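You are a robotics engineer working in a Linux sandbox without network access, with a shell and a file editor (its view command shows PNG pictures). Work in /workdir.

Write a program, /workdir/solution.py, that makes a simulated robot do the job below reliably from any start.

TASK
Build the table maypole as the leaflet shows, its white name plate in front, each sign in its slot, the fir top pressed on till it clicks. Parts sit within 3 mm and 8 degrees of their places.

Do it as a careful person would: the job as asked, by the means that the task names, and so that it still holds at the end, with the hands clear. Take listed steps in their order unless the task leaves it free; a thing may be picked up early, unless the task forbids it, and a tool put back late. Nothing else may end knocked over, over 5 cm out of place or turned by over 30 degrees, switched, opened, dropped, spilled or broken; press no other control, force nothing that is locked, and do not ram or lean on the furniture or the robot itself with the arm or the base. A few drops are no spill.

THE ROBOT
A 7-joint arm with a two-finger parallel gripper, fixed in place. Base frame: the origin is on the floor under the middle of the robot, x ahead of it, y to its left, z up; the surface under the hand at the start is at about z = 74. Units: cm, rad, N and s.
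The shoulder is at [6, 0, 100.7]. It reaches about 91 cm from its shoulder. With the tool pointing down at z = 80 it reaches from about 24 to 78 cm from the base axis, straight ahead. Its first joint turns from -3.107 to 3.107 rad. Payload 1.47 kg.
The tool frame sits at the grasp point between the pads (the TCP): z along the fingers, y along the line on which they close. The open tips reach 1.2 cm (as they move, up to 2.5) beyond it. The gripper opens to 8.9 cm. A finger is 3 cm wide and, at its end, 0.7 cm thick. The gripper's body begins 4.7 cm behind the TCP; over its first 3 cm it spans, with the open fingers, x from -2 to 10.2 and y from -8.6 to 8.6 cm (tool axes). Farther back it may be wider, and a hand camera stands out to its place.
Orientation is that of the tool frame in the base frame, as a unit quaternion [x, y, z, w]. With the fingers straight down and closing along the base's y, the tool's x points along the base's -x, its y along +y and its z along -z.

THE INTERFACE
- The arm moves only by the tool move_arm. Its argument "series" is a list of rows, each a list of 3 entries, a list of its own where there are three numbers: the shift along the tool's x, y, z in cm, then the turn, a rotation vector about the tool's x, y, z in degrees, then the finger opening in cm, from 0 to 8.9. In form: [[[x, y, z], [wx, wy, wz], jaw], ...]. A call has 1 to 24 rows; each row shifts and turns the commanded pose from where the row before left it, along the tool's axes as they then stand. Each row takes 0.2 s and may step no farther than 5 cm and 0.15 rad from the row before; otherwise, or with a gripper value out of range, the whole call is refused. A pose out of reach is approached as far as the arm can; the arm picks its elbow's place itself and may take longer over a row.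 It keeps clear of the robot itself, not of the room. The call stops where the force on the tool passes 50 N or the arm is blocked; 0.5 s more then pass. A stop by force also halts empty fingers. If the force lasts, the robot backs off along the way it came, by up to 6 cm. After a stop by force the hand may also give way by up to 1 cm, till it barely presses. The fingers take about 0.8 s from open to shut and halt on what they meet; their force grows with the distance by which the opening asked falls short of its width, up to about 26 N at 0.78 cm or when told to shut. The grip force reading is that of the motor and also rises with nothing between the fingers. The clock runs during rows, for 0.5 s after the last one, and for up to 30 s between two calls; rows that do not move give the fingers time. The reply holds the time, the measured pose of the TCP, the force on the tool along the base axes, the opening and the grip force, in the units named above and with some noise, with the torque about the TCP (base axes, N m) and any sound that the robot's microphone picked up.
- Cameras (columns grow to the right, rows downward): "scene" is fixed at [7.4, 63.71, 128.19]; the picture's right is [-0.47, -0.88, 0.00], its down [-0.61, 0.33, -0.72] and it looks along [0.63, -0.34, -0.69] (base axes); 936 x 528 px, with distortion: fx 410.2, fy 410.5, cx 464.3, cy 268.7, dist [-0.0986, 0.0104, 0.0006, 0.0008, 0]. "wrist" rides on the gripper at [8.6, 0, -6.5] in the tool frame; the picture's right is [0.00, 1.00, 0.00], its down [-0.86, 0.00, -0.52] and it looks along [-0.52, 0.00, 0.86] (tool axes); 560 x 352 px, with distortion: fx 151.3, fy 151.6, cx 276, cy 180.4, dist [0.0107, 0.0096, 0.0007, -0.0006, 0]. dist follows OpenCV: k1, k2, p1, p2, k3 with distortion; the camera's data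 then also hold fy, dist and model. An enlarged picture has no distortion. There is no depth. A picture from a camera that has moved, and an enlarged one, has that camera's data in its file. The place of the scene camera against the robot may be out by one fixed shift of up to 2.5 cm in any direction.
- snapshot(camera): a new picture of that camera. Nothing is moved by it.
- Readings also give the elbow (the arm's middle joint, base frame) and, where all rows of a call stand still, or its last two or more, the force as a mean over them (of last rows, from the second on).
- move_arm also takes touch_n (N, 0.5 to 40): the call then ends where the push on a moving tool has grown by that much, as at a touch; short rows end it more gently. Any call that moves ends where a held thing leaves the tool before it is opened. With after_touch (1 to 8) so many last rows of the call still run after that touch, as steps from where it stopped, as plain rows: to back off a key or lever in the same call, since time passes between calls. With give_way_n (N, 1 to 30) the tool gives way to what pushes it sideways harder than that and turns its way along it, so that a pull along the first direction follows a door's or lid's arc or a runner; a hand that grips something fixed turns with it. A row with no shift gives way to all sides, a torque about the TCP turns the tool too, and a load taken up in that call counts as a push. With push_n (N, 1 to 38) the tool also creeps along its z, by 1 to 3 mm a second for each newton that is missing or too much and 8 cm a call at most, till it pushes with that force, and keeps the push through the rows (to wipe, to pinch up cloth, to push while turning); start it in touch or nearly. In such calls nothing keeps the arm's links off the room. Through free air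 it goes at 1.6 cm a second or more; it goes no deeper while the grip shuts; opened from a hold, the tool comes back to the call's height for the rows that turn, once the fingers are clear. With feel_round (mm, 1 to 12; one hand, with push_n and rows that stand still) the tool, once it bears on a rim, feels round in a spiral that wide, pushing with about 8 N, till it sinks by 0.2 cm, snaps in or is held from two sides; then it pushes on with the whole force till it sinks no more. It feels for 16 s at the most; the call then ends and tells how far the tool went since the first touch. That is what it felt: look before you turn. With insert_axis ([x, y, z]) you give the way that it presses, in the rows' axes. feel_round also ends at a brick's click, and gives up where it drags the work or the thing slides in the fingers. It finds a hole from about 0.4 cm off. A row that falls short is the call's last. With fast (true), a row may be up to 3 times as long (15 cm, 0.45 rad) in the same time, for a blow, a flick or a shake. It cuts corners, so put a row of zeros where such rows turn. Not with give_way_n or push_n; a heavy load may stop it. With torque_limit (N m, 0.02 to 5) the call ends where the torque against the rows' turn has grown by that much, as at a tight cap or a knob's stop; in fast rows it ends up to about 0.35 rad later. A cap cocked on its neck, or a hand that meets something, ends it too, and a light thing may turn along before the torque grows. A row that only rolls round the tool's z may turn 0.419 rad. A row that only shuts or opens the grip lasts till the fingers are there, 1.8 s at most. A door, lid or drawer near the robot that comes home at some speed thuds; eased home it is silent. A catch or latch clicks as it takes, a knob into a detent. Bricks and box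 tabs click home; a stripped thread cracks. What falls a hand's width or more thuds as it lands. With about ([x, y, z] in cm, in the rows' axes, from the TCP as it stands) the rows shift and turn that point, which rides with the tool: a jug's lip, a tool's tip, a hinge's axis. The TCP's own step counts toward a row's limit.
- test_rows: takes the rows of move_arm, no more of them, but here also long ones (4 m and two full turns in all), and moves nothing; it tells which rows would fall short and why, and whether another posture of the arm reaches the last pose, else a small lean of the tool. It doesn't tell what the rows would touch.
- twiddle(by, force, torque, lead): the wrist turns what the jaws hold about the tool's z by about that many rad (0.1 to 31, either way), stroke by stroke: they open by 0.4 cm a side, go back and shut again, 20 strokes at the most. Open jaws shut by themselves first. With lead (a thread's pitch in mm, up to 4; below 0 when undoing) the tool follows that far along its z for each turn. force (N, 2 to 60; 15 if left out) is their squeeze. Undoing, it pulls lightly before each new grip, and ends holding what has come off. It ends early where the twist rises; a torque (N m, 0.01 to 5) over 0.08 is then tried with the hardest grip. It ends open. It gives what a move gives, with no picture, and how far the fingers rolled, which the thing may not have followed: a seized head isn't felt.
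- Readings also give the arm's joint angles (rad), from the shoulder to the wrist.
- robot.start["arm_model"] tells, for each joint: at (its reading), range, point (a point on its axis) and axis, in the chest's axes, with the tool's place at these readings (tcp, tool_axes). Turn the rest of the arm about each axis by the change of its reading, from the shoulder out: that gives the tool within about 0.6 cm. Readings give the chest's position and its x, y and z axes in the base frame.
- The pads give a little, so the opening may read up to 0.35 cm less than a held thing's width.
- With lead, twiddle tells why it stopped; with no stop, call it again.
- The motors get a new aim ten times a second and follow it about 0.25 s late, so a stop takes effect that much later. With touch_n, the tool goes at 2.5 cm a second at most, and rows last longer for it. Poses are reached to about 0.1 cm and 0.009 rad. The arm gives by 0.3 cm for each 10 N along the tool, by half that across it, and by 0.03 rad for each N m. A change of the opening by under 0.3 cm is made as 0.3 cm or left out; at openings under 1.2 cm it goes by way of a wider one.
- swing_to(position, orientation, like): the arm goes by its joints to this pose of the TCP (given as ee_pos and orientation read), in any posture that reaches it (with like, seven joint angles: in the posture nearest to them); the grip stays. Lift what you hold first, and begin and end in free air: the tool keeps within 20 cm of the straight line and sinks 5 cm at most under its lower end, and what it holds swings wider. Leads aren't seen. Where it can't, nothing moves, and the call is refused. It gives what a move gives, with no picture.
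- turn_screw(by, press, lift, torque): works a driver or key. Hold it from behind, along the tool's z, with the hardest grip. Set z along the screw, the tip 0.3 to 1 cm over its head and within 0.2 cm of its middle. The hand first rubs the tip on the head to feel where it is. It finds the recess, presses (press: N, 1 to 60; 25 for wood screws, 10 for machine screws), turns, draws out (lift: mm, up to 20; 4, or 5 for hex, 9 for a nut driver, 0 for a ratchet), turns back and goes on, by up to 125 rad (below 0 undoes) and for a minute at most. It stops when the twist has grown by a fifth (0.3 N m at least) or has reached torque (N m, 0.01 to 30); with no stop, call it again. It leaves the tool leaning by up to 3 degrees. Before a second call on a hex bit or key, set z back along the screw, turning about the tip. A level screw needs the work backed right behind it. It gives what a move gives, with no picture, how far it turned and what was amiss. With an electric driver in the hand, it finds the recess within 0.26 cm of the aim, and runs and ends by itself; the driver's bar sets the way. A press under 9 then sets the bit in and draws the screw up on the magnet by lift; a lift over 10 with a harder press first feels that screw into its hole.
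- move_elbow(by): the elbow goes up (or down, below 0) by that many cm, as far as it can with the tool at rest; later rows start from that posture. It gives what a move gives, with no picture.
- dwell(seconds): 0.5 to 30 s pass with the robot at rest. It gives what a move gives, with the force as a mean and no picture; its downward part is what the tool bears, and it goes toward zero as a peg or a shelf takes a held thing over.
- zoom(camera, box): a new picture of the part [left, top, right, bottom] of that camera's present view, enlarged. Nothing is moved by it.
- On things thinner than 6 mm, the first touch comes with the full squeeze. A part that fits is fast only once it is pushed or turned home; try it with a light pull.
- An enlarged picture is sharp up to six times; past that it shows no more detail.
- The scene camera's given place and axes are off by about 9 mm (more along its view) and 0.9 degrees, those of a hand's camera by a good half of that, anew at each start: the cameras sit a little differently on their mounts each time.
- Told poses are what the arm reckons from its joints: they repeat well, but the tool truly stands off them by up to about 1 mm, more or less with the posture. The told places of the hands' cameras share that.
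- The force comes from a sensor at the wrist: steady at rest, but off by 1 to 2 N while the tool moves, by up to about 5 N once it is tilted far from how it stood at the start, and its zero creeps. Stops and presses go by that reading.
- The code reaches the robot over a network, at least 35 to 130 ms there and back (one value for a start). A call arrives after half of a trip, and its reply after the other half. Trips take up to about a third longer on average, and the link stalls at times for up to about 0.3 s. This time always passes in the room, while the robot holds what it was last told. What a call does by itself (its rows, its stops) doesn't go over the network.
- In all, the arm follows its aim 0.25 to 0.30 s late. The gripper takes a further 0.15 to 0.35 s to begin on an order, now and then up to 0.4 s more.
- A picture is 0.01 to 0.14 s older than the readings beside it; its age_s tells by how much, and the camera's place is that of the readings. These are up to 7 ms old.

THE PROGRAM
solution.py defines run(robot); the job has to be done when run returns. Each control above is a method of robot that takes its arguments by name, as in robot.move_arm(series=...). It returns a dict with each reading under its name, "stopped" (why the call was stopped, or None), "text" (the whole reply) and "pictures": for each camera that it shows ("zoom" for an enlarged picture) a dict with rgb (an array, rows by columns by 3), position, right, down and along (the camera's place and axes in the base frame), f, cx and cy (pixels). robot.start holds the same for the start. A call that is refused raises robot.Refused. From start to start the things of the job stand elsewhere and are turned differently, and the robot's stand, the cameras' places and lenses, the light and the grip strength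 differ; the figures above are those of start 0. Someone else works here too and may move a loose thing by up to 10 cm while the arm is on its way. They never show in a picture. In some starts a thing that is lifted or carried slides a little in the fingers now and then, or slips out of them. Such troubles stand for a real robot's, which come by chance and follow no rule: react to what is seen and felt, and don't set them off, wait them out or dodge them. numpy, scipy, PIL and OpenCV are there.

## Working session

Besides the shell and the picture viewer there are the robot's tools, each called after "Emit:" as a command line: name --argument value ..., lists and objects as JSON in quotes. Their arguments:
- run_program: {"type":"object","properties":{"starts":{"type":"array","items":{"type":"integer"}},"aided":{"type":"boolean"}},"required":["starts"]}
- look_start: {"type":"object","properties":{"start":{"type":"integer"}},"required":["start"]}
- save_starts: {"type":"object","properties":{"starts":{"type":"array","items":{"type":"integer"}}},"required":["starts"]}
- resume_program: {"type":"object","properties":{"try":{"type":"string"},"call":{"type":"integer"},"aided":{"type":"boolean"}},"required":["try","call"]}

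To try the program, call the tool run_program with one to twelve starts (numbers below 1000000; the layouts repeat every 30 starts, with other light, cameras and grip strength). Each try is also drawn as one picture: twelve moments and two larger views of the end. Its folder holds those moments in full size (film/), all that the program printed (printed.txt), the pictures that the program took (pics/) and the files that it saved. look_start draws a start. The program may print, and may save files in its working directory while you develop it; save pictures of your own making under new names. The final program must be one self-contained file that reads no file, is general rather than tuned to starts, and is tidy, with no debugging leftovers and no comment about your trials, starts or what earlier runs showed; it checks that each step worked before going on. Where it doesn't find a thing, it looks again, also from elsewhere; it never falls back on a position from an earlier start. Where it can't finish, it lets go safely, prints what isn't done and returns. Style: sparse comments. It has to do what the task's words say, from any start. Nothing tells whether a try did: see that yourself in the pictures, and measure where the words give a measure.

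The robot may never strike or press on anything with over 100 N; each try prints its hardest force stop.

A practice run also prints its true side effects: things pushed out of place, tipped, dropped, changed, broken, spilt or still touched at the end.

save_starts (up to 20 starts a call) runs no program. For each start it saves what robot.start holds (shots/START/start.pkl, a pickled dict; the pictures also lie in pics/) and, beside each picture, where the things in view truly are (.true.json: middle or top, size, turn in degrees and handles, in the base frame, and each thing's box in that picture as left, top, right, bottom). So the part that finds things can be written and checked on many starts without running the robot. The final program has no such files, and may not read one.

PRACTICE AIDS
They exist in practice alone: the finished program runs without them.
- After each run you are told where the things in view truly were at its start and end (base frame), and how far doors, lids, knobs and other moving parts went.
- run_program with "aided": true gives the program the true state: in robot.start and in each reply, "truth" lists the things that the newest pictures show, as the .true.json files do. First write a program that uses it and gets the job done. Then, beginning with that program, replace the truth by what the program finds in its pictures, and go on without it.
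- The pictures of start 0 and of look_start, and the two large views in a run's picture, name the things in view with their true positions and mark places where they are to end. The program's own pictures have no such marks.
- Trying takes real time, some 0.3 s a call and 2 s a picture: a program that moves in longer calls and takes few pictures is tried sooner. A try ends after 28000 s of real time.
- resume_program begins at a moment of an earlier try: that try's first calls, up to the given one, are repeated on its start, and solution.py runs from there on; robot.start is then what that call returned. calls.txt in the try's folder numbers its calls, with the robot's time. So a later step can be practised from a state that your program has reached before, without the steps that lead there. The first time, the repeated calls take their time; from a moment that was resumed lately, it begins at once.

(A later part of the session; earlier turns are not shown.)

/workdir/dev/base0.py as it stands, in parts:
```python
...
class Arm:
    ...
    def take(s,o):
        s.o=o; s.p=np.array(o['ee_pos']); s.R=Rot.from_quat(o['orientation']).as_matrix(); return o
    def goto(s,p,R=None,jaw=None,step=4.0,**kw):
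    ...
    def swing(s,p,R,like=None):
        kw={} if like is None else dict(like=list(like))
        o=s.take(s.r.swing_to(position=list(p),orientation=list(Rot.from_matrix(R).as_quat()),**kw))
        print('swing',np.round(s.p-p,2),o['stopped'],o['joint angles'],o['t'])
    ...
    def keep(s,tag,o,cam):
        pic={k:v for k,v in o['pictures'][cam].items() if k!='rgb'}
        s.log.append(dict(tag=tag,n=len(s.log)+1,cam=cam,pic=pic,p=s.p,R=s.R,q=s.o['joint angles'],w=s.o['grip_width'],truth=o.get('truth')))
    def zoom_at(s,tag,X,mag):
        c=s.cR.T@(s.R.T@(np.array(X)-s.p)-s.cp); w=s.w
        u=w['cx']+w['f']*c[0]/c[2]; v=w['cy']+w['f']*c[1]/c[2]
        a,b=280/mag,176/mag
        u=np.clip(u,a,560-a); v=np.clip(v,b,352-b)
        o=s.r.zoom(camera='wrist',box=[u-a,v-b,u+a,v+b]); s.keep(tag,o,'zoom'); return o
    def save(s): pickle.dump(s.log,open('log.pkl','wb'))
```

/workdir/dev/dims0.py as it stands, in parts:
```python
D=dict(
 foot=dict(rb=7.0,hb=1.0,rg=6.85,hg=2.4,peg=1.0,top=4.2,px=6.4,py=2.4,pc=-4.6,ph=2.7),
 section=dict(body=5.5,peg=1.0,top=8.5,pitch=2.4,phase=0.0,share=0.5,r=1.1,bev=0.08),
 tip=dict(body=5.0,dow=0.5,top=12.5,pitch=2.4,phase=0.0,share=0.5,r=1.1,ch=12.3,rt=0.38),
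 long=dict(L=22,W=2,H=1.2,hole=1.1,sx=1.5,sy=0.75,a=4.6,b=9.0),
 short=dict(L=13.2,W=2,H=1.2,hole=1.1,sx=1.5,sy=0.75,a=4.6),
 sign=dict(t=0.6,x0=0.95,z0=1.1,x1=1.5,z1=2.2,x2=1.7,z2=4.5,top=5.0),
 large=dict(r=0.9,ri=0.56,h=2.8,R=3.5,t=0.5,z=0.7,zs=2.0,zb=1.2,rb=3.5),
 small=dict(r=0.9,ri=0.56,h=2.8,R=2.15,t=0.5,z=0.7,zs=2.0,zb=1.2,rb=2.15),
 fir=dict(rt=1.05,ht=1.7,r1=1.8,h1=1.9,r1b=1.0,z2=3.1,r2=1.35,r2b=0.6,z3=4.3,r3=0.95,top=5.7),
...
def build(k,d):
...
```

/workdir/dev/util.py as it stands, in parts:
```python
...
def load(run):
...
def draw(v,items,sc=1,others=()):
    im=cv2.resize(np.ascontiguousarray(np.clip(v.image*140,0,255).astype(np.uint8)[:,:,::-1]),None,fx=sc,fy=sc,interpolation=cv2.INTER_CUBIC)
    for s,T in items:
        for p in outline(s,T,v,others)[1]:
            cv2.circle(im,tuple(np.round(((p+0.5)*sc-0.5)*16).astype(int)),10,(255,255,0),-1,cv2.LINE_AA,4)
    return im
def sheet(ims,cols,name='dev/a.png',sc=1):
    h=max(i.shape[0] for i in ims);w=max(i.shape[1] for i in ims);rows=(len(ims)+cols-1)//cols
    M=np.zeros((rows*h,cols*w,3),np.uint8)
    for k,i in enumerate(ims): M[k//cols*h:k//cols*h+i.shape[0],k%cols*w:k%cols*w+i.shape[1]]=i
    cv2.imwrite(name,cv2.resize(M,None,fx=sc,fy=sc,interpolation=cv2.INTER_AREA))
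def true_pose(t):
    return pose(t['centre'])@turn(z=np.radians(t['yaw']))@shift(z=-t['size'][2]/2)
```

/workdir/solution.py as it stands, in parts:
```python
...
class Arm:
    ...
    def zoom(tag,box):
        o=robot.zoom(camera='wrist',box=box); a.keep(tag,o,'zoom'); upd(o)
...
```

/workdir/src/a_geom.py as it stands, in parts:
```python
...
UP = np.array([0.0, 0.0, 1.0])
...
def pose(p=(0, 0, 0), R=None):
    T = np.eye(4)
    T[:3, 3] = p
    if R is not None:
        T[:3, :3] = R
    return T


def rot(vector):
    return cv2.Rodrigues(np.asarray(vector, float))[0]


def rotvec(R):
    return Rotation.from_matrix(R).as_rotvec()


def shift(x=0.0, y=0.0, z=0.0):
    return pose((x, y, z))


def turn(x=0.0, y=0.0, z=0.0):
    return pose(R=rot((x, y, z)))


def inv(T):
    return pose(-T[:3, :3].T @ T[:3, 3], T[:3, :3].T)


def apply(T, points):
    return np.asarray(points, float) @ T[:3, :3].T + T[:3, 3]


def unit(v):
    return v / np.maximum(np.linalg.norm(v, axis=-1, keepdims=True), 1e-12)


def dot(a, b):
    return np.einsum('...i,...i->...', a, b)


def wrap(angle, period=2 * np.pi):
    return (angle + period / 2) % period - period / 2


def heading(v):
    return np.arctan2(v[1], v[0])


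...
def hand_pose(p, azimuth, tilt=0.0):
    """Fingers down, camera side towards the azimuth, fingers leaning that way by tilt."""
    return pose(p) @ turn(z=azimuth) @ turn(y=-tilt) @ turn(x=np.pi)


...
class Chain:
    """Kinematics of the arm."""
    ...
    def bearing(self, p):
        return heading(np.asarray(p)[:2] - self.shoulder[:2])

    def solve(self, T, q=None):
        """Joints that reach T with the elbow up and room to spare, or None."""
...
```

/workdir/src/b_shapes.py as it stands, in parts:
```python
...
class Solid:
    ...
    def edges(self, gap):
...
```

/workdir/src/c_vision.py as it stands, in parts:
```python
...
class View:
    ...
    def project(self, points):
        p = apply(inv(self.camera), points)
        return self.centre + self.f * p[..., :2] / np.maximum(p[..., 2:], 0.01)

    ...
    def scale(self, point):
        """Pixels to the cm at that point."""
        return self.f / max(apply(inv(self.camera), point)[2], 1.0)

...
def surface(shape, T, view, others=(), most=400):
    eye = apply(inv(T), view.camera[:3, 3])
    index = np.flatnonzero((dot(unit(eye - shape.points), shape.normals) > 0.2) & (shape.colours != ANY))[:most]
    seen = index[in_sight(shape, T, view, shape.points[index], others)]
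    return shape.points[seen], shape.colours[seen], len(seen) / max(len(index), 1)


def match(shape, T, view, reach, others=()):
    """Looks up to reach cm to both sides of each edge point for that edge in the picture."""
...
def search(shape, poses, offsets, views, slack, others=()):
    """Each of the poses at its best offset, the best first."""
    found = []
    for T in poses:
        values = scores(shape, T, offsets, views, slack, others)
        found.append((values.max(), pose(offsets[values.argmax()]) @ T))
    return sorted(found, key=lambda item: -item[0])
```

View /workdir/dev/a.png

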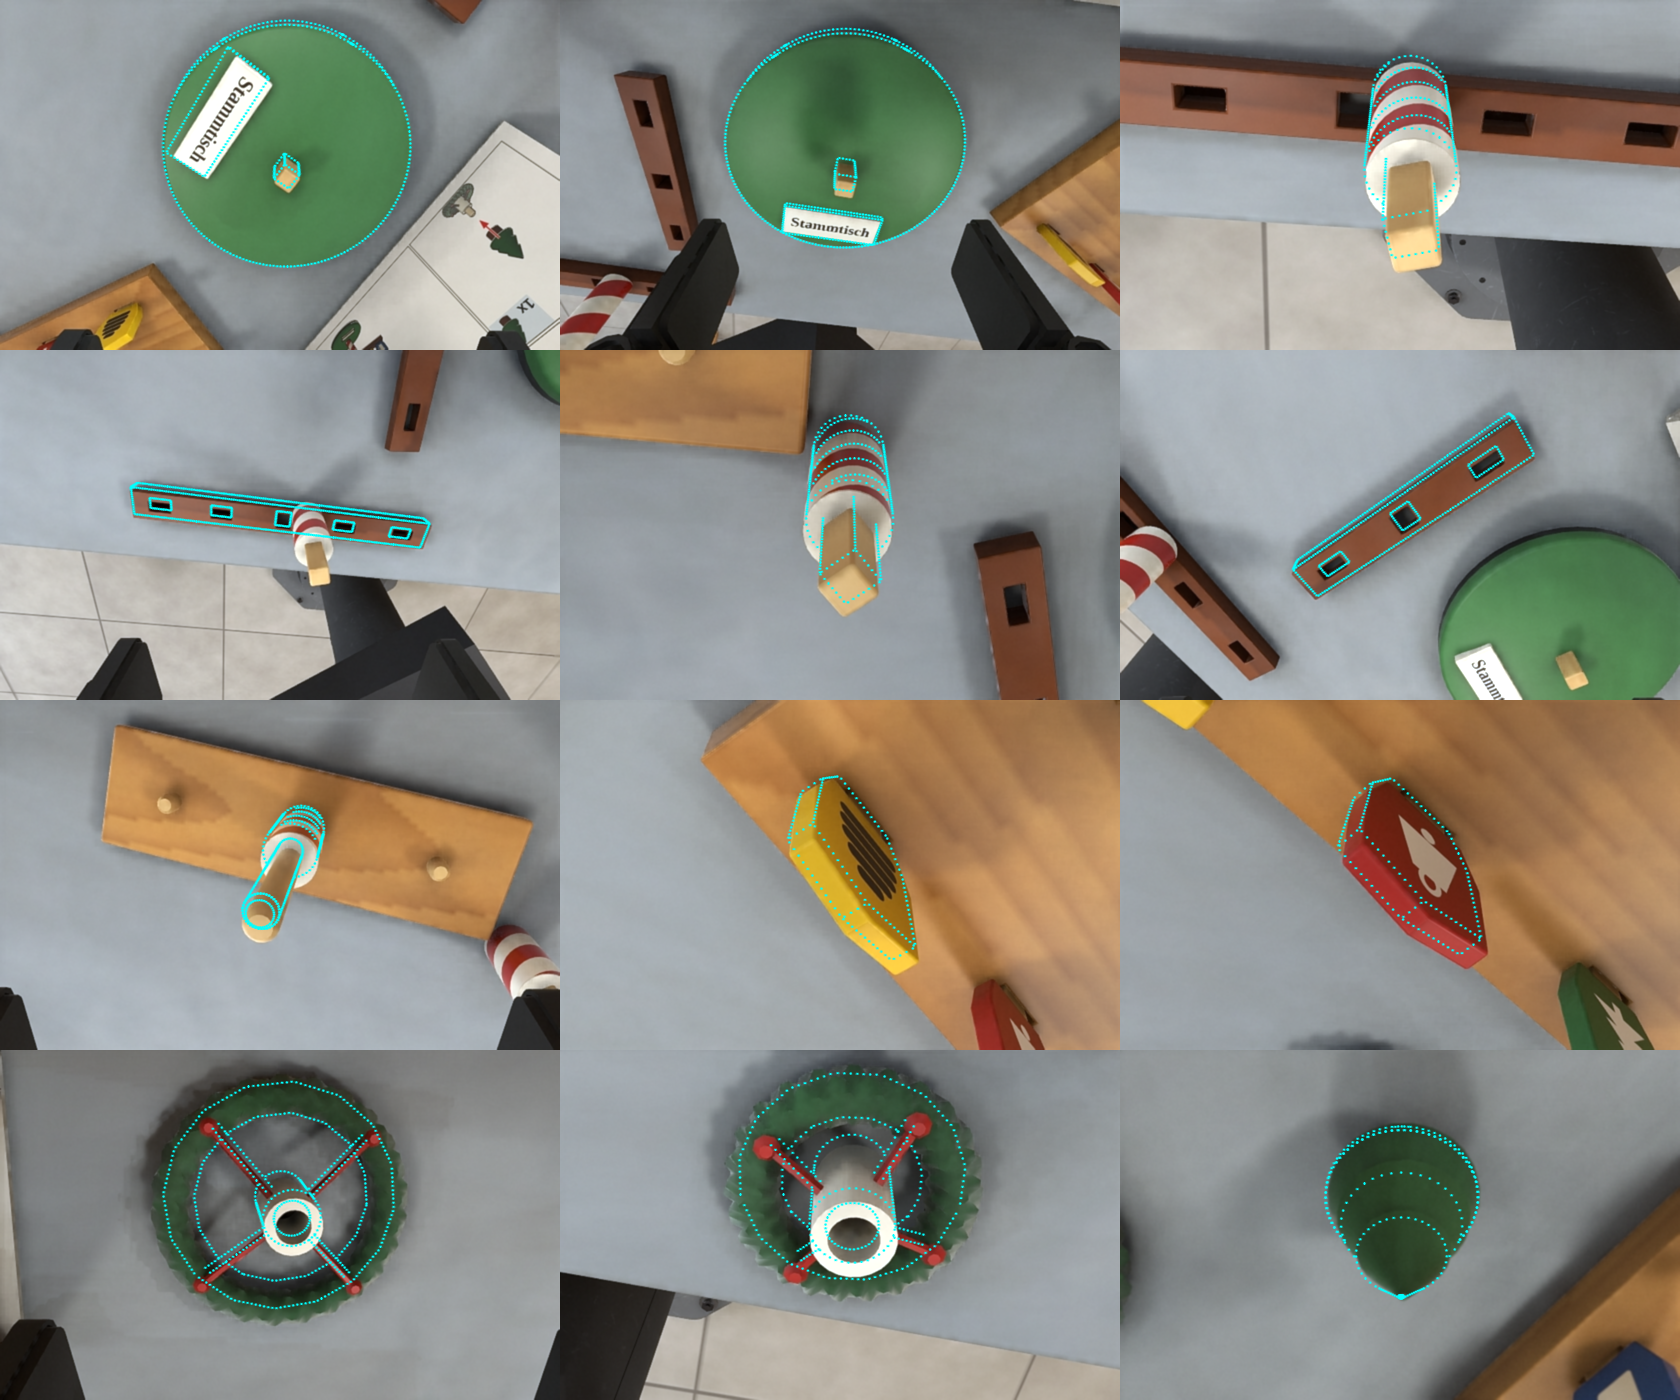

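```bash
cd /workdir; sed -i "s/foot=dict(.*/foot=dict(rb=7.0,hb=0.8,rg=6.85,hg=1.8,peg=1.0,top=4.2,px=6.4,py=2.4,pc=-4.3,ph=2.2),/; s/R=3.5,t=0.5/R=3.6,t=0.55/; s/R=2.15,t=0.5/R=2.2,t=0.55/" dev/dims0.py; python3 dev/t3.py; cat > dev/t4.py <<'E'
for f in('src/a_geom.py','src/b_shapes.py','src/c_vision.py','dev/dims0.py','dev/util.py'): exec(open(f).read())
import os
if os.path.exists('dev/D.pkl'):
    for k,d in pickle.load(open('dev/D.pkl','rb')).items(): D[k].update(d)
S={k:build(k,d) for k,d in D.items()}
MM=pickle.load(open('dev/mounts.pkl','rb'))
K={'maypole foot':'foot','striped pole section':'section','striped pole tip':'tip','long cross arm':'long','short cross arm':'short','large wreath':'large','small wreath':'small','red bell sign':'sign','blue stein sign':'sign','green fir sign':'sign','white heart sign':'sign','little fir top':'fir'}
inst=[]
for run in MM:
    V,M,TT=load(run)
    for v in V: v.mount=MM[run]; v.h0=v.hand.copy(); v.run=run
    for t in TT:
        if t['name'] not in K or t['tilt']==90: continue
        T=true_pose(t)
        vs=sorted([v for v in V if v.tag==t['name']],key=lambda v:np.linalg.norm(v.hand[:2,3]-t['centre'][:2]))[:2]
        if t['name']=='maypole foot': vs=[v for v in V if v.tag in('calib','survey') and surface(S['foot'],T,v)[2]>0.6]
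        if t['tilt']:
            T=search(S['fir'],[pose(t['centre'])@turn(z=a)@turn(y=np.radians(113))@shift(z=-2.85) for a in np.arange(0,6.28,0.1)],np.zeros((1,3)),vs,0.2)[0][1]
        inst.append(dict(k=K[t['name']],T=T,T0=T.copy(),vs=vs,run=run,lying=t['tilt']>0))
    del V
if not os.path.exists('dev/D.pkl'):
  for k in('section','tip'):
    best=[]
    for pitch in(-2.6,-2.4,-2.2,2.2,2.4,2.6):
        for ph in np.arange(0,6.28,0.4):
            s=build(k,dict(D[k],pitch=pitch,phase=ph)); tot=0
            for i in inst:
                if i['k']==k:
                    for v in i['vs']:
                        p,c,_=surface(s,i['T'],v); u=np.round(v.project(apply(i['T'],p))).astype(int); tot+=v.colours[c,u[:,1],u[:,0]].mean()
            best.append((tot,pitch,ph))
    print(k,sorted(best)[-3:]); D[k].update(pitch=max(best)[1],phase=max(best)[2])
for reach in(0.3,0.25,0.2,0.15,0.1,0.07,0.05,0.05):
    S={k:build(k,d) for k,d in D.items()}; idx={}
    def I(key,n):
        if key not in idx: o=sum(len(a) for a in idx.values()); idx[key]=np.arange(o,o+n)
        return idx[key]
    dE={}
    for k,d in D.items():
        dE[k]=[]
        for n in d:
            for eps in(1e-5,-1e-5):
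                e=build(k,dict(d,**{n:d[n]+eps})).edges
                if len(e)==len(S[k].edges): break
            dE[k].append((e[:,:3]-S[k].edges[:,:3])/eps)
        dE[k]=np.array(dE[k])
    H=np.zeros((1500,1500));g=np.zeros(1500);errs={}
    for ii,i in enumerate(inst):
        T=i['T'];s=S[i['k']]; oth=[(S[j['k']],j['T']) for j in inst if j is not i and j['run']==i['run']]
        for vi,v in enumerate(i['vs']):
            P,found,normal,w,_,index=match(s,T,v,reach,oth); cam=v.camera; W=apply(T,P); p=apply(inv(cam),W)
            pull=np.c_[normal,-dot(normal,p[:,:2])/p[:,2]]*v.f/p[:,2:]@cam[:3,:3].T
            J=np.hstack([pull,np.cross(W-T[:3,3],pull),-pull@v.hand[:3,:3],-np.cross(W-cam[:3,3],pull)@cam[:3,:3],-pull,np.einsum('dni,ni->nd',dE[i['k']][:,index],pull@T[:3,:3])])
            c=np.r_[I(ii,6),I(i['run'],6),I((ii,vi),3),I(i['k'],len(D[i['k']]))]
            e=dot(found-v.project(W),normal); errs.setdefault(i['k'],[]).append(np.median(abs(e[w>0.03]))/v.scale(T[:3,3])); w=6*w/(1+(e/max(0.7,0.4*reach*v.scale(T[:3,3])))**2)**2
            H[np.ix_(c,c)]+=J.T@(J*w[:,None]); g[c]+=J.T@(w*e)
            c=I((ii,vi),3); H[c,c]+=1/0.01**2; g[c]-=(v.hand[:3,3]-v.h0[:3,3])/0.01**2
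        c=I(ii,6); sp=np.array([0.05,0.05,0.02,1e-4,1e-4,0.003]) if not i['lying'] else np.ones(6); H[c,c]+=1/sp**2; g[c]-=np.r_[T[:3,3]-i['T0'][:3,3],rotvec(T[:3,:3]@i['T0'][:3,:3].T)]/sp**2
    x=np.linalg.solve(H+np.eye(1500)*100,g)
    for run in MM: MM[run]=pose(x[idx[run]][:3])@MM[run]@turn(*x[idx[run]][3:])
    for k,d in D.items():
        for n,dx in zip(d,x[idx[k]]): d[n]+=dx
    for ii,i in enumerate(inst):
        y=x[idx[ii]]; i['T']=pose(i['T'][:3,3]+y[:3],rot(y[3:])@i['T'][:3,:3])
        for vi,v in enumerate(i['vs']): v.mount=MM[i['run']]; v.hand=pose(x[idx[ii,vi]])@v.hand
print({k:np.mean(e).round(3) for k,e in errs.items()})
for k,d in D.items(): print(k,' '.join(f'{n}={v:.3f}' for n,v in d.items()))
for run in MM:
    print(run,MM[run][:3,3]-M[:3,3],np.degrees(rotvec(M[:3,:3].T@MM[run][:3,:3])))
    print('  dz',np.array([i['T'][2,3]-i['T0'][2,3] for i in inst if i['run']==run]).round(2))
    print('  dyaw',[(i['k'],np.degrees(rotvec(i['T'][:3,:3]@i['T0'][:3,:3].T)[2]).round(1).item()) for i in inst if i['run']==run and i['k'] in('section','tip')])
    print('  view err',np.array([np.linalg.norm(v.hand[:3,3]-v.h0[:3,3]) for i in inst if i['run']==run and i['k']=='foot' for v in i['vs']]).round(2))
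pickle.dump(D,open('dev/D.pkl','wb')); pickle.dump(MM,open('dev/mounts2.pkl','wb'))
ims=[]
for k in D:
    L=[i for i in inst if i['k']==k]
    for i in ([L[-1],L[1]] if k in('section','tip','fir') else [L[-1]]):
        v=i['vs'][-1]; im=draw(v,[(S[k],i['T'])],1.6); c=(v.project(apply(i['T'],S[k].middle))*1.6).astype(int); c=np.clip(c,[210,210],[896-210,560-210]); ims.append(im[c[1]-210:c[1]+210,c[0]-210:c[0]+210])
sheet(ims,4)
E
time python3 dev/t4.py
```

```text
007_start4 11 0.4068334122496956 [-0.808 -0.319  0.049] [ 0.408  0.173 -0.306] [0.049 0.099 0.37 ] 0.7221491372101982
007_start10 10 0.4346721304532713 [ 0.047 -0.057 -0.132] [-0.14   0.678  0.552] [-0.07   0.025  0.159] 0.12690806914350525
007_start22 11 0.4042252189091631 [-0.061 -0.12  -0.106] [-0.074  0.411 -0.278] [ 0.035 -0.032 -0.042] 0.03162354948939748
007_start27 11 0.42569060199163045 [0.563 0.038 0.204] [-0.365  0.361 -0.205] [-0.009  0.001  0.034] 0.08970801963346775
section [(np.float32(8.511137), 2.4, np.float64(2.8000000000000003)), (np.float32(8.628959), 2.6, np.float64(2.4000000000000004)), (np.float32(8.695719), 2.6, np.float64(2.0))]
tip [(np.float32(6.1715426), 2.4, np.float64(2.8000000000000003)), (np.float32(6.2106543), 2.6, np.float64(2.4000000000000004)), (np.float32(6.2446036), 2.6, np.float64(2.0))]
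{'section': np.float64(0.007), 'long': np.float64(0.011), 'short': np.float64(0.008), 'tip': np.float64(0.011), 'sign': np.float64(0.005), 'large': np.float64(0.011), 'small': np.float64(0.006), 'fir': np.float64(0.007), 'foot': np.float64(0.036)}
foot rb=6.960 hb=1.666 rg=6.959 hg=1.667 peg=0.982 top=4.164 px=6.196 py=2.195 pc=-4.288 ph=2.516
section body=5.483 peg=0.976 top=8.477 pitch=2.682 phase=1.727 share=0.493 r=1.109 bev=0.080
tip body=5.506 dow=0.498 top=12.482 pitch=2.678 phase=1.785 share=0.488 r=1.106 ch=12.290 rt=0.349
long L=21.902 W=1.963 H=1.168 hole=1.085 sx=1.506 sy=0.699 a=4.594 b=8.989
short L=13.114 W=1.960 H=1.172 hole=1.104 sx=1.527 sy=0.717 a=4.590
sign t=0.577 x0=1.187 z0=1.074 x1=1.693 z1=2.260 x2=1.690 z2=4.464 top=4.965
large r=0.901 ri=0.533 h=2.828 R=3.687 t=0.544 z=0.651 zs=1.625 zb=1.182 rb=3.498
small r=0.906 ri=0.539 h=2.763 R=2.266 t=0.546 z=0.582 zs=1.561 zb=1.137 rb=2.115
fir rt=0.989 ht=1.603 r1=1.801 h1=1.857 r1b=1.104 z2=2.902 r2=1.499 r2b=0.692 z3=4.200 r3=0.998 top=5.857
007_start4 [-0.717 -0.317  0.429] [ 0.092  0.205 -0.242]
  dz [ 0.02 -0.    0.01  0.    0.01 -0.02  0.01 -0.   -0.01  0.01 -0.01 -0.07  0.02]
  dyaw [('section', -0.0), ('section', -0.0), ('tip', -0.0)]
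  view err [0.01 0.   0.01 0.01 0.   0.02 0.01 0.01 0.01 0.02]
007_start10 [ 0.05  -0.014  0.022] [-0.204  0.544  0.326]
  dz [-0.02 -0.   -0.02 -0.03  0.06  0.02 -0.02 -0.02  0.04 -0.02  0.04 -0.02]
  dyaw [('section', 0.0), ('tip', -0.0)]
  view err [0.01 0.01 0.01 0.02 0.01 0.03 0.03 0.01 0.01]
007_start22 [ 0.022 -0.134 -0.274] [-0.113  0.438 -0.29 ]
  dz [-0.    0.01  0.01  0.02 -0.    0.01 -0.02 -0.01 -0.01  0.01  0.   -0.  ]
  dyaw [('section', 0.0), ('tip', -0.0)]
  view err [0.   0.   0.   0.01 0.01 0.02 0.01 0.02 0.   0.01]
007_start27 [0.544 0.061 0.229] [-0.389  0.312 -0.184]
  dz [ 0.01 -0.01  0.01  0.01  0.01 -0.01  0.02 -0.01  0.   -0.03  0.   -0.06 -0.01]
  dyaw [('section', -0.0), ('section', -0.0), ('tip', -0.0)]
  view err [0.01 0.01 0.   0.01 0.01 0.03 0.01 0.01 0.01 0.02]
real	0m20.981s
user	0m23.661s
sys	0m1.108s
```

View /workdir/dev/a.png

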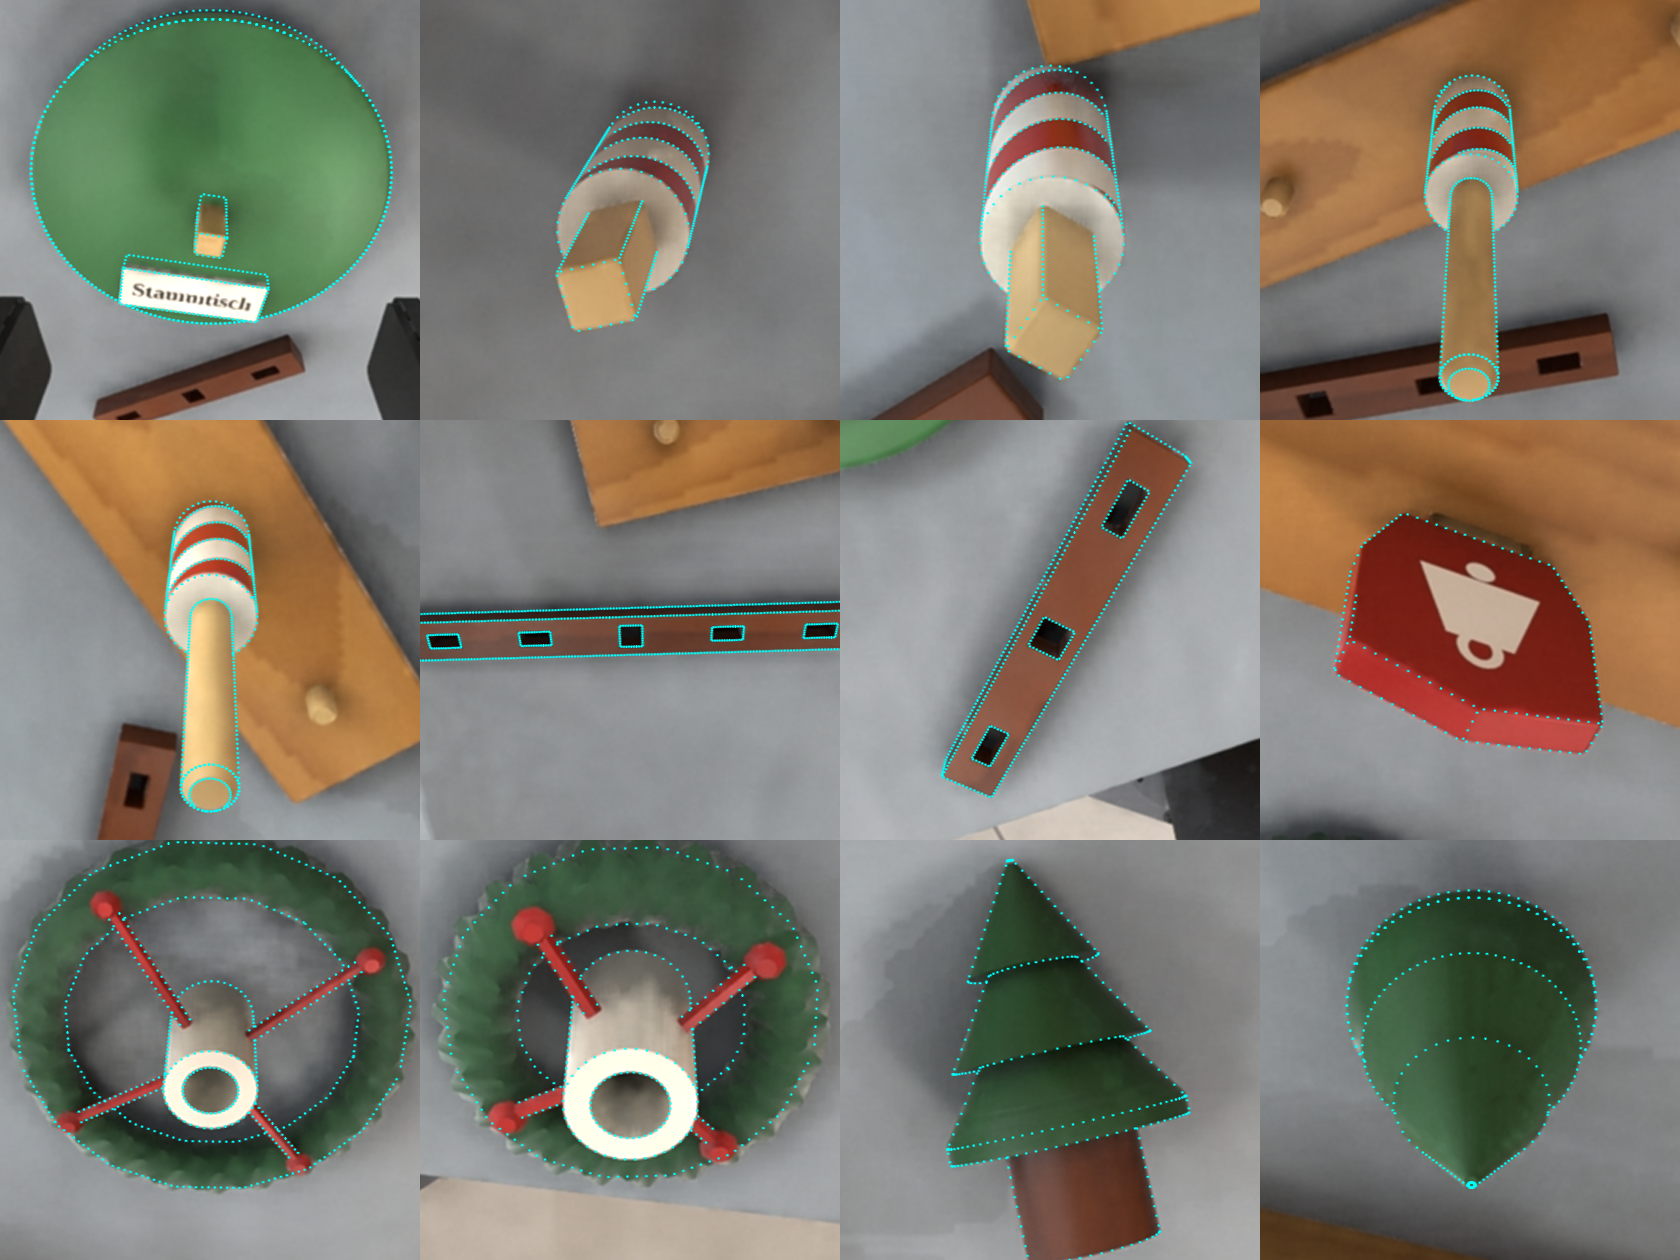

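```bash
cd /workdir; cat src/a_geom.py dev/base0.py > solution.py; cat >> solution.py <<'E'
def run(robot):
    import builtins
    a=Arm(robot); C=Chain(robot.start); T={}
    for t in robot.start['truth']: T.setdefault(t['name'],[]).append(t)
    S=robot.start['pictures']['scene']
    def scene(tag,X,mag=6):
        d=np.array(X)-S['position']; c=np.array([d@S['right'],d@S['down'],d@S['along']]); x=c[:2]/c[2]; r2=x@x; x=x*(1+S['dist'][0]*r2+S['dist'][1]*r2*r2)
        u,v=S['cx']+S['f']*x[0],S['cy']+S['f']*x[1]; w,h=468/mag,264/mag
        u=np.clip(u,w,936-w); v=np.clip(v,h,528-h)
        o=robot.zoom(camera='scene',box=[u-w,v-h,u+w,v+h]); a.keep(tag,o,'zoom'); return o
    def go(H,jaw=None,**kw): return a.goto(H[:3,3],H[:3,:3],jaw,**kw)
    def show(tag,o): print('##',tag,o['t'],o['ee_pos'],o['force'],o['torque'],o['grip_width'],o['stopped'],{k:v for k,v in o.items() if k not in('stopped','text','t','ee_pos','orientation','force','mean force','torque','grip_width','grip_force','joint angles','elbow','chest position','chest axes','truth','pictures') and 'joints' not in k})
    f=T['maypole foot'][0]; F=pose([*f['centre'][:2],74])@turn(z=np.radians(f['yaw'])); fy=np.radians(f['yaw']); b=C.bearing(F[:3,3])
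    H=hand_pose(apply(F,[0,0,25]),b); a.swing(H[:3,3],H[:3,:3],C.solve(H))
    go(hand_pose(apply(F,[-14,-8,25]),b+2)); go(hand_pose(apply(F,[-12,-2,2.0]),b+1.7)); a.zoom_at('side',apply(F,[0,0,2]),4); go(hand_pose(apply(F,[-12,-2,25]),b+1.7))
    plan=[('striped pole section',1,0,2.2,5.7,4.5,4,2.0),('long cross arm',0,0,7.7,2.65,4.5,2,3.0),('yellow skep sign',0,-4.6,7.8,4.5,3,1,1.1),('white heart sign',0,4.6,7.8,4.5,3,1,1.1),('blue stein sign',0,-9,7.8,4.5,3,1,1.1),('green fir sign',0,9,7.8,4.5,3,1,1.1),
      ('striped pole section',0,0,8.9,5.7,4.5,4,1.8),('short cross arm',0,0,14.4,2.65,4.5,2,3.0),('red bell sign',0,-4.6,14.5,4.5,3,1,1.1),('black flower sign',0,4.6,14.5,4.5,3,1,1.1),('striped pole tip',0,0,15.6,8.4,4,4,1.8),('large wreath',0,0,21.1,4.4,4,4,7),('small wreath',0,0,23.9,4.4,4,4,4.2),('little fir top',0,0,26.7,2.8,6,4,1.4)]
    for name,k,x,z,g,op,sym,depth in plan:
        t=T[name][k]; c=np.array([*t['centre'][:2],t['foot_top_z'][0]]); y=np.radians(t['yaw'])
        az=C.bearing(c)+wrap(y-C.bearing(c),2*np.pi/sym); H=hand_pose(c+g*UP,az)
        top=max(88,74+z+12)
        p=H[:3,3].copy(); p[2]=min(top,100); r=np.hypot(p[0]-6,p[1]); p[:2]-=max(0,r-63)*unit(p[:2]-[6,0]); H1=hand_pose(p,az)
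        go(H1,op); go(shift(z=8)@H); go(H); show(name+' grip',go(H,0)); go(shift(z=8)@H); go(H1)
        G=hand_pose(apply(F,[x,0,z+g]),fy+(np.pi/2 if sym==4 else 0))
        go(hand_pose([*(0.6*p[:2]+0.4*G[:2,3]),G[2,3]+depth+3],heading(G[:3,0])))
        go(shift(z=depth+3)@G); go(shift(z=depth+0.3)@G); show('above',a.o); print('## err',a.p-G[:3,3])
        a.zoom_at(name,apply(F,[x,0,z+depth+1]),3)
        o=go(pose(a.p-0.7*UP,a.R),step=0.08,touch_n=2); show('touch',o)
        if o['stopped']:
            o=a.take(robot.move_arm(series=[[[0,0,0],[0,0,0],0]]*3,push_n=4,feel_round=3)); show('feel',o)
        o=go(pose([a.p[0],a.p[1],G[2,3]-0.6],a.R),step=0.2,touch_n=5); show('down',o); print('## rest',a.p-G[:3,3])
        if 'top' in name:
            for i in range(14): show('press',a.take(robot.move_arm(series=[[[0,0,0.15],[0,0,0],0]],touch_n=38)))
            a.zoom_at(name,apply(F,[x,0,z+depth+1]),3)
        o=a.take(robot.move_arm(series=[[[0,0,0],[0,0,0],a.o['grip_width']+1.2]])); a.jaw=o['grip_width']
        go(shift(z=6)@G)
        o=scene(name,apply(F,[0,0,z]),2.5); print('## truth',[(t['name'][:14],apply(inv(F),t['centre']).round(2).tolist(),t['yaw'],t['tilt']) for t in o['truth'] if np.linalg.norm(np.array(t['centre'][:2])-F[:2,3])<11 and (t['name']==name or 'arm' in t['name'] or 'top' in name)])
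    go(hand_pose([45,10,104],b),8.9)
    d=heading(S['position']-a.p)
    for dd,j in((0,8.9),(-1.57,8.9),(0,2.2)):
        go(hand_pose([20,45,100],d+dd),j); scene('grip',a.p+5*UP,1.5)
    a.save()
    print(' '*2500)
E
```

```text
(no output)
```

Emit:
run_program --starts '[1]' --aided true

```text
start 1: the program ran to its end; ended at 270 s after 238 calls; force stops 0; side effects: none; picture: runs/008_start1/film.png
truly, at the start (base frame, cm): striped pole section middle [9.8, 70.4, 78.2], turned -20.0 degrees; long cross arm middle [1.8, 50.5, 74.6], turned 153.0 degrees; striped pole section middle [11.5, 40.2, 78.2], turned -98.0 degrees; short cross arm middle [13.8, 53.9, 74.6], turned -8.0 degrees; striped pole tip middle [27.8, 58.2, 81.4], turned -51.0 degrees; blue stein sign middle [49.4, 8.8, 77.0], turned -51.0 degrees; yellow skep sign middle [40.1, 10.1, 77.0], turned -51.0 degrees; white heart sign middle [53.6, 3.5, 77.0], turned -51.0 degrees; green fir sign middle [48.7, -0.5, 77.0], turned -51.0 degrees; red bell sign middle [44.4, 4.8, 77.0], turned -51.0 degrees; black flower sign middle [45.1, 14.1, 77.0], turned -51.0 degrees; large wreath middle [47.0, 27.8, 75.4], turned -87.0 degrees; small wreath middle [62.3, 26.2, 75.4], turned -89.0 degrees; little fir top middle [65.5, 16.4, 76.8], turned -15.0 degrees; maypole foot middle [33.9, 35.4, 76.1], turned -45.0 degrees; peg board middle [27.8, 58.2, 75.2], turned -51.0 degrees
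truly, at the end (base frame, cm): striped pole section middle [9.8, 70.4, 78.2], turned -20.0 degrees; long cross arm middle [14.5, 44.1, 74.6], turned -55.0 degrees; striped pole section middle [33.9, 35.4, 80.6], turned -136.0 degrees; short cross arm middle [13.8, 53.9, 74.6], turned -8.0 degrees; striped pole tip middle [27.8, 58.2, 81.4], turned -51.0 degrees; blue stein sign middle [49.4, 8.8, 77.0], turned -51.0 degrees; yellow skep sign middle [40.1, 10.1, 77.0], turned -51.0 degrees; white heart sign middle [53.6, 3.5, 77.0], turned -51.0 degrees; black flower sign middle [45.1, 14.1, 77.0], turned -51.0 degrees; large wreath middle [47.0, 27.8, 75.4], turned -87.0 degrees; small wreath middle [62.3, 26.2, 75.4], turned -89.0 degrees; little fir top middle [65.5, 16.4, 76.8], turned -15.0 degrees; maypole foot middle [33.9, 35.4, 76.1], turned -45.0 degrees; peg board middle [27.8, 58.2, 75.2], turned -51.0 degrees; sign holder middle [46.9, 6.8, 74.8], turned -51.0 degrees
```

```bash
cd /workdir; sed -n 8,42p runs/008_start1/printed.txt | cut -c1-330
```

```text
goto [11.5 40.2 79.7] err [-0.01 -0.09 -0.01] [ 0.001 -0.004  0.002] None [1.22, 0.103, 0.213, 2.484, -0.051, 0.557, 0.04] 16.1
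## striped pole section grip 16.1 [11.49, 40.11, 79.69] [0.2, -0.2, 0.1] [0.0, 0.03, 0.0] 2.21 None {}
goto [11.5 40.2 87.7] err [-0.01 -0.01 -0.07] [-0.006  0.    -0.005] None [1.206, -0.08, 0.229, 2.409, 0.024, 0.817, -0.01] 17.3
goto [11.5 40.2 88.2] err [0.02 0.01 0.  ] [0.004 0.001 0.002] None [1.206, -0.096, 0.227, 2.41, 0.033, 0.824, -0.026] 18.1
goto [20.5 38.3 86.9] err [0.05 0.02 0.04] [ 0.003 -0.007  0.003] None [1.058, -0.061, 0.152, 2.414, 0.007, 0.784, 0.417] 19.8
goto [33.9 35.4 86.9] err [-0.05  0.04 -0.07] [ 0.     0.004 -0.003] None [0.888, 0.073, 0.014, 2.258, 0.005, 0.813, 0.117] 21.2
goto [33.9 35.4 84.2] err [-0.03 -0.03 -0.01] [ 0.     0.004 -0.003] None [0.885, 0.124, 0.017, 2.285, 0.003, 0.738, 0.117] 22.0
## above 22.0 [33.87, 35.37, 84.19] [0.3, 0.1, -0.1] [0.0, 0.02, 0.0] 2.21 None {}
## err [-0.03 -0.03  2.29]
goto [33.9 35.4 83.5] err [ 0.06 -0.02 -0.01] [0. 0. 0.] None [0.883, 0.138, 0.017, 2.29, 0.002, 0.717, 0.117] 24.6
## touch 24.6 [33.93, 35.35, 83.48] [0.5, -0.3, -0.5] [-0.02, -0.01, 0.0] 2.21 None {}
goto [33.9 35.4 81.3] err [-0.01 -0.03  0.79] [0. 0. 0.] stopped in row 10: the force on the tool changed by as much as was asked; the commanded pose now lies on the row's line, as far along as the tool got [0.881, 0.168, 0.019, 2.3, 0.002, 0.677, 0.117] 27.1
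## down 27.1 [33.92, 35.32, 82.09] [0.5, 0.0, 0.4] [0.0, 0.0, 0.0] 2.21 stopped in row 10: the force on the tool changed by as much as was asked; the commanded pose now lies on the row's line, as far along as the tool got {'stopped in row 10': "the force on the tool changed by as much as was asked; the commanded pose now lies on
## rest [ 0.02 -0.08  0.19]
goto [33.9 35.4 87.9] err [-0.05  0.01 -0.04] [-0.001 -0.003  0.005] None [0.876, 0.052, 0.03, 2.251, -0.005, 0.836, 0.117] 29.4
## truth [('striped pole s', [0.0, 0.0, 6.6], -136.0, 0)]
goto [ 1.8 50.5 93.7] err [0.   0.15 0.  ] [-0.005 -0.005 -0.001] None [1.22, 0.175, 0.461, 1.936, -0.094, 1.056, -0.946] 33.0
goto [ 1.8 50.5 84.6] err [-0.07 -0.04 -0.07] [0.002 0.008 0.003] None [1.281, 0.295, 0.389, 2.063, -0.145, 0.808, -0.918] 34.3
goto [ 1.8 50.5 76.6] err [ 0.07 -0.02  0.09] [ 0.004 -0.001 -0.005] None [1.318, 0.461, 0.34, 2.094, -0.26, 0.625, -0.829] 35.5
goto [ 1.8 50.5 76.6] err [-0.08  0.07  0.01] [-0.003 -0.003  0.003] None [1.321, 0.468, 0.34, 2.082, -0.262, 0.637, -0.833] 36.9
## long cross arm grip 36.9 [1.72, 50.57, 76.66] [0.0, -0.3, 2.5] [-0.04, -0.17, -0.08] 2.01 None {}
goto [ 1.8 50.5 84.6] err [ 0.09 -0.09 -0.06] [-0.001  0.004 -0.005] None [1.255, 0.298, 0.414, 2.063, -0.155, 0.812, -0.904] 37.9
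goto [ 1.8 50.5 93.7] err [-0.02  0.01  0.02] [ 0.001 -0.002  0.003] None [1.227, 0.166, 0.454, 1.948, -0.087, 1.047, -0.956] 39.2
goto [14.6 44.5 90.4] err [-0.52  0.22  0.14] [-0.003 -0.001 -0.137] None [0.272, 1.777, 2.077, 2.07, -1.515, 2.114, -3.058] 45.0
goto [33.9 35.4 90.4] err [-19.67   9.24   0.12] [-0.001 -0.002 -0.137] None [0.318, 1.859, 2.138, 2.072, -1.574, 2.203, -3.058] 45.9
goto [33.9 35.4 87.6] err [-19.66   9.24   2.83] [-0.001 -0.002 -0.137] None [0.318, 1.859, 2.138, 2.072, -1.573, 2.201, -3.058] 46.8
## above 46.8 [14.24, 44.64, 90.48] [-0.1, 0.0, -0.6] [0.0, -0.03, 0.0] 2.01 None {'out of reach, approached as far as the arm can': 'row 1 (row 1: joint 7 at its end (1 is at the shoulder); short by 3.7 cm and 0.017 rad)'}
## err [-19.66   9.24   6.13]
goto [14.2 44.6 89.8] err [-0.11  0.04  0.07] [0. 0. 0.] None [0.281, 1.82, 2.087, 2.08, -1.55, 2.142, -3.06] 50.1
## touch 50.1 [14.13, 44.68, 89.85] [0.2, 0.1, -0.6] [-0.01, 0.03, 0.0] 2.01 None {}
goto [14.1 44.7 83.8] err [ 0.41 -0.62  0.05] [-0.023  0.012 -0.034] None [0.154, 1.794, 1.89, 2.145, -1.569, 1.97, -3.061] 58.3
## down 58.3 [14.54, 44.06, 83.8] [0.0, 0.1, -0.4] [-0.03, -0.01, 0.0] 2.01 None {}
## rest [-19.36   8.66  -0.55]
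goto [33.9 35.4 90.4] err [-19.36   8.66  -6.55] [-0.025  0.008 -0.171] None [0.154, 1.794, 1.89, 2.145, -1.569, 1.97, -3.061] 60.6
## truth []
```

```bash
cd /workdir; python3 - <<'E'
s=open('solution.py').read()
s=s.replace("t=T[name][k]; c=","z+=0.2; t=T[name][k]; c=")
s=s.replace("fy+(np.pi/2 if sym==4 else 0))","fy+np.pi/2 if sym==4 else fy if sym==1 else az+wrap(fy-az,np.pi))")
open('solution.py','w').write(s)
E
```

```text
(no output)
```

Emit:
run_program --starts '[1]' --aided true

```text
start 1: the program ran to its end; ended at 276 s after 240 calls; force stops 0; side effects: none; picture: runs/009_start1/film.png
truly, at the start (base frame, cm): striped pole section middle [9.8, 70.4, 78.2], turned -20.0 degrees; long cross arm middle [1.8, 50.5, 74.6], turned 153.0 degrees; striped pole section middle [11.5, 40.2, 78.2], turned -98.0 degrees; short cross arm middle [13.8, 53.9, 74.6], turned -8.0 degrees; striped pole tip middle [27.8, 58.2, 81.4], turned -51.0 degrees; blue stein sign middle [49.4, 8.8, 77.0], turned -51.0 degrees; yellow skep sign middle [40.1, 10.1, 77.0], turned -51.0 degrees; white heart sign middle [53.6, 3.5, 77.0], turned -51.0 degrees; green fir sign middle [48.7, -0.5, 77.0], turned -51.0 degrees; red bell sign middle [44.4, 4.8, 77.0], turned -51.0 degrees; black flower sign middle [45.1, 14.1, 77.0], turned -51.0 degrees; large wreath middle [47.0, 27.8, 75.4], turned -87.0 degrees; small wreath middle [62.3, 26.2, 75.4], turned -89.0 degrees; little fir top middle [65.5, 16.4, 76.8], turned -15.0 degrees; maypole foot middle [33.9, 35.4, 76.1], turned -45.0 degrees; peg board middle [27.8, 58.2, 75.2], turned -51.0 degrees
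truly, at the end (base frame, cm): striped pole section middle [9.8, 70.4, 78.2], turned -20.0 degrees; long cross arm middle [33.9, 35.4, 82.5], turned 135.0 degrees; short cross arm middle [13.8, 53.9, 74.6], turned -8.0 degrees; striped pole tip middle [27.8, 58.2, 81.4], turned -51.0 degrees; blue stein sign middle [49.4, 8.8, 77.0], turned -51.0 degrees; yellow skep sign middle [40.1, 10.1, 77.0], turned -51.0 degrees; green fir sign middle [48.7, -0.5, 77.0], turned -51.0 degrees; red bell sign middle [44.4, 4.8, 77.0], turned -51.0 degrees; black flower sign middle [45.1, 14.1, 77.0], turned -51.0 degrees; large wreath middle [47.0, 27.8, 75.4], turned -87.0 degrees; small wreath middle [62.3, 26.2, 75.4], turned -89.0 degrees; little fir top middle [65.5, 16.4, 76.8], turned -15.0 degrees; peg board middle [27.8, 58.2, 75.2], turned -51.0 degrees; maypole foot middle [33.9, 35.4, 76.1], turned -45.0 degrees; leaflet middle [52.1, 62.4, 87.3], turned -33.0 degrees
```

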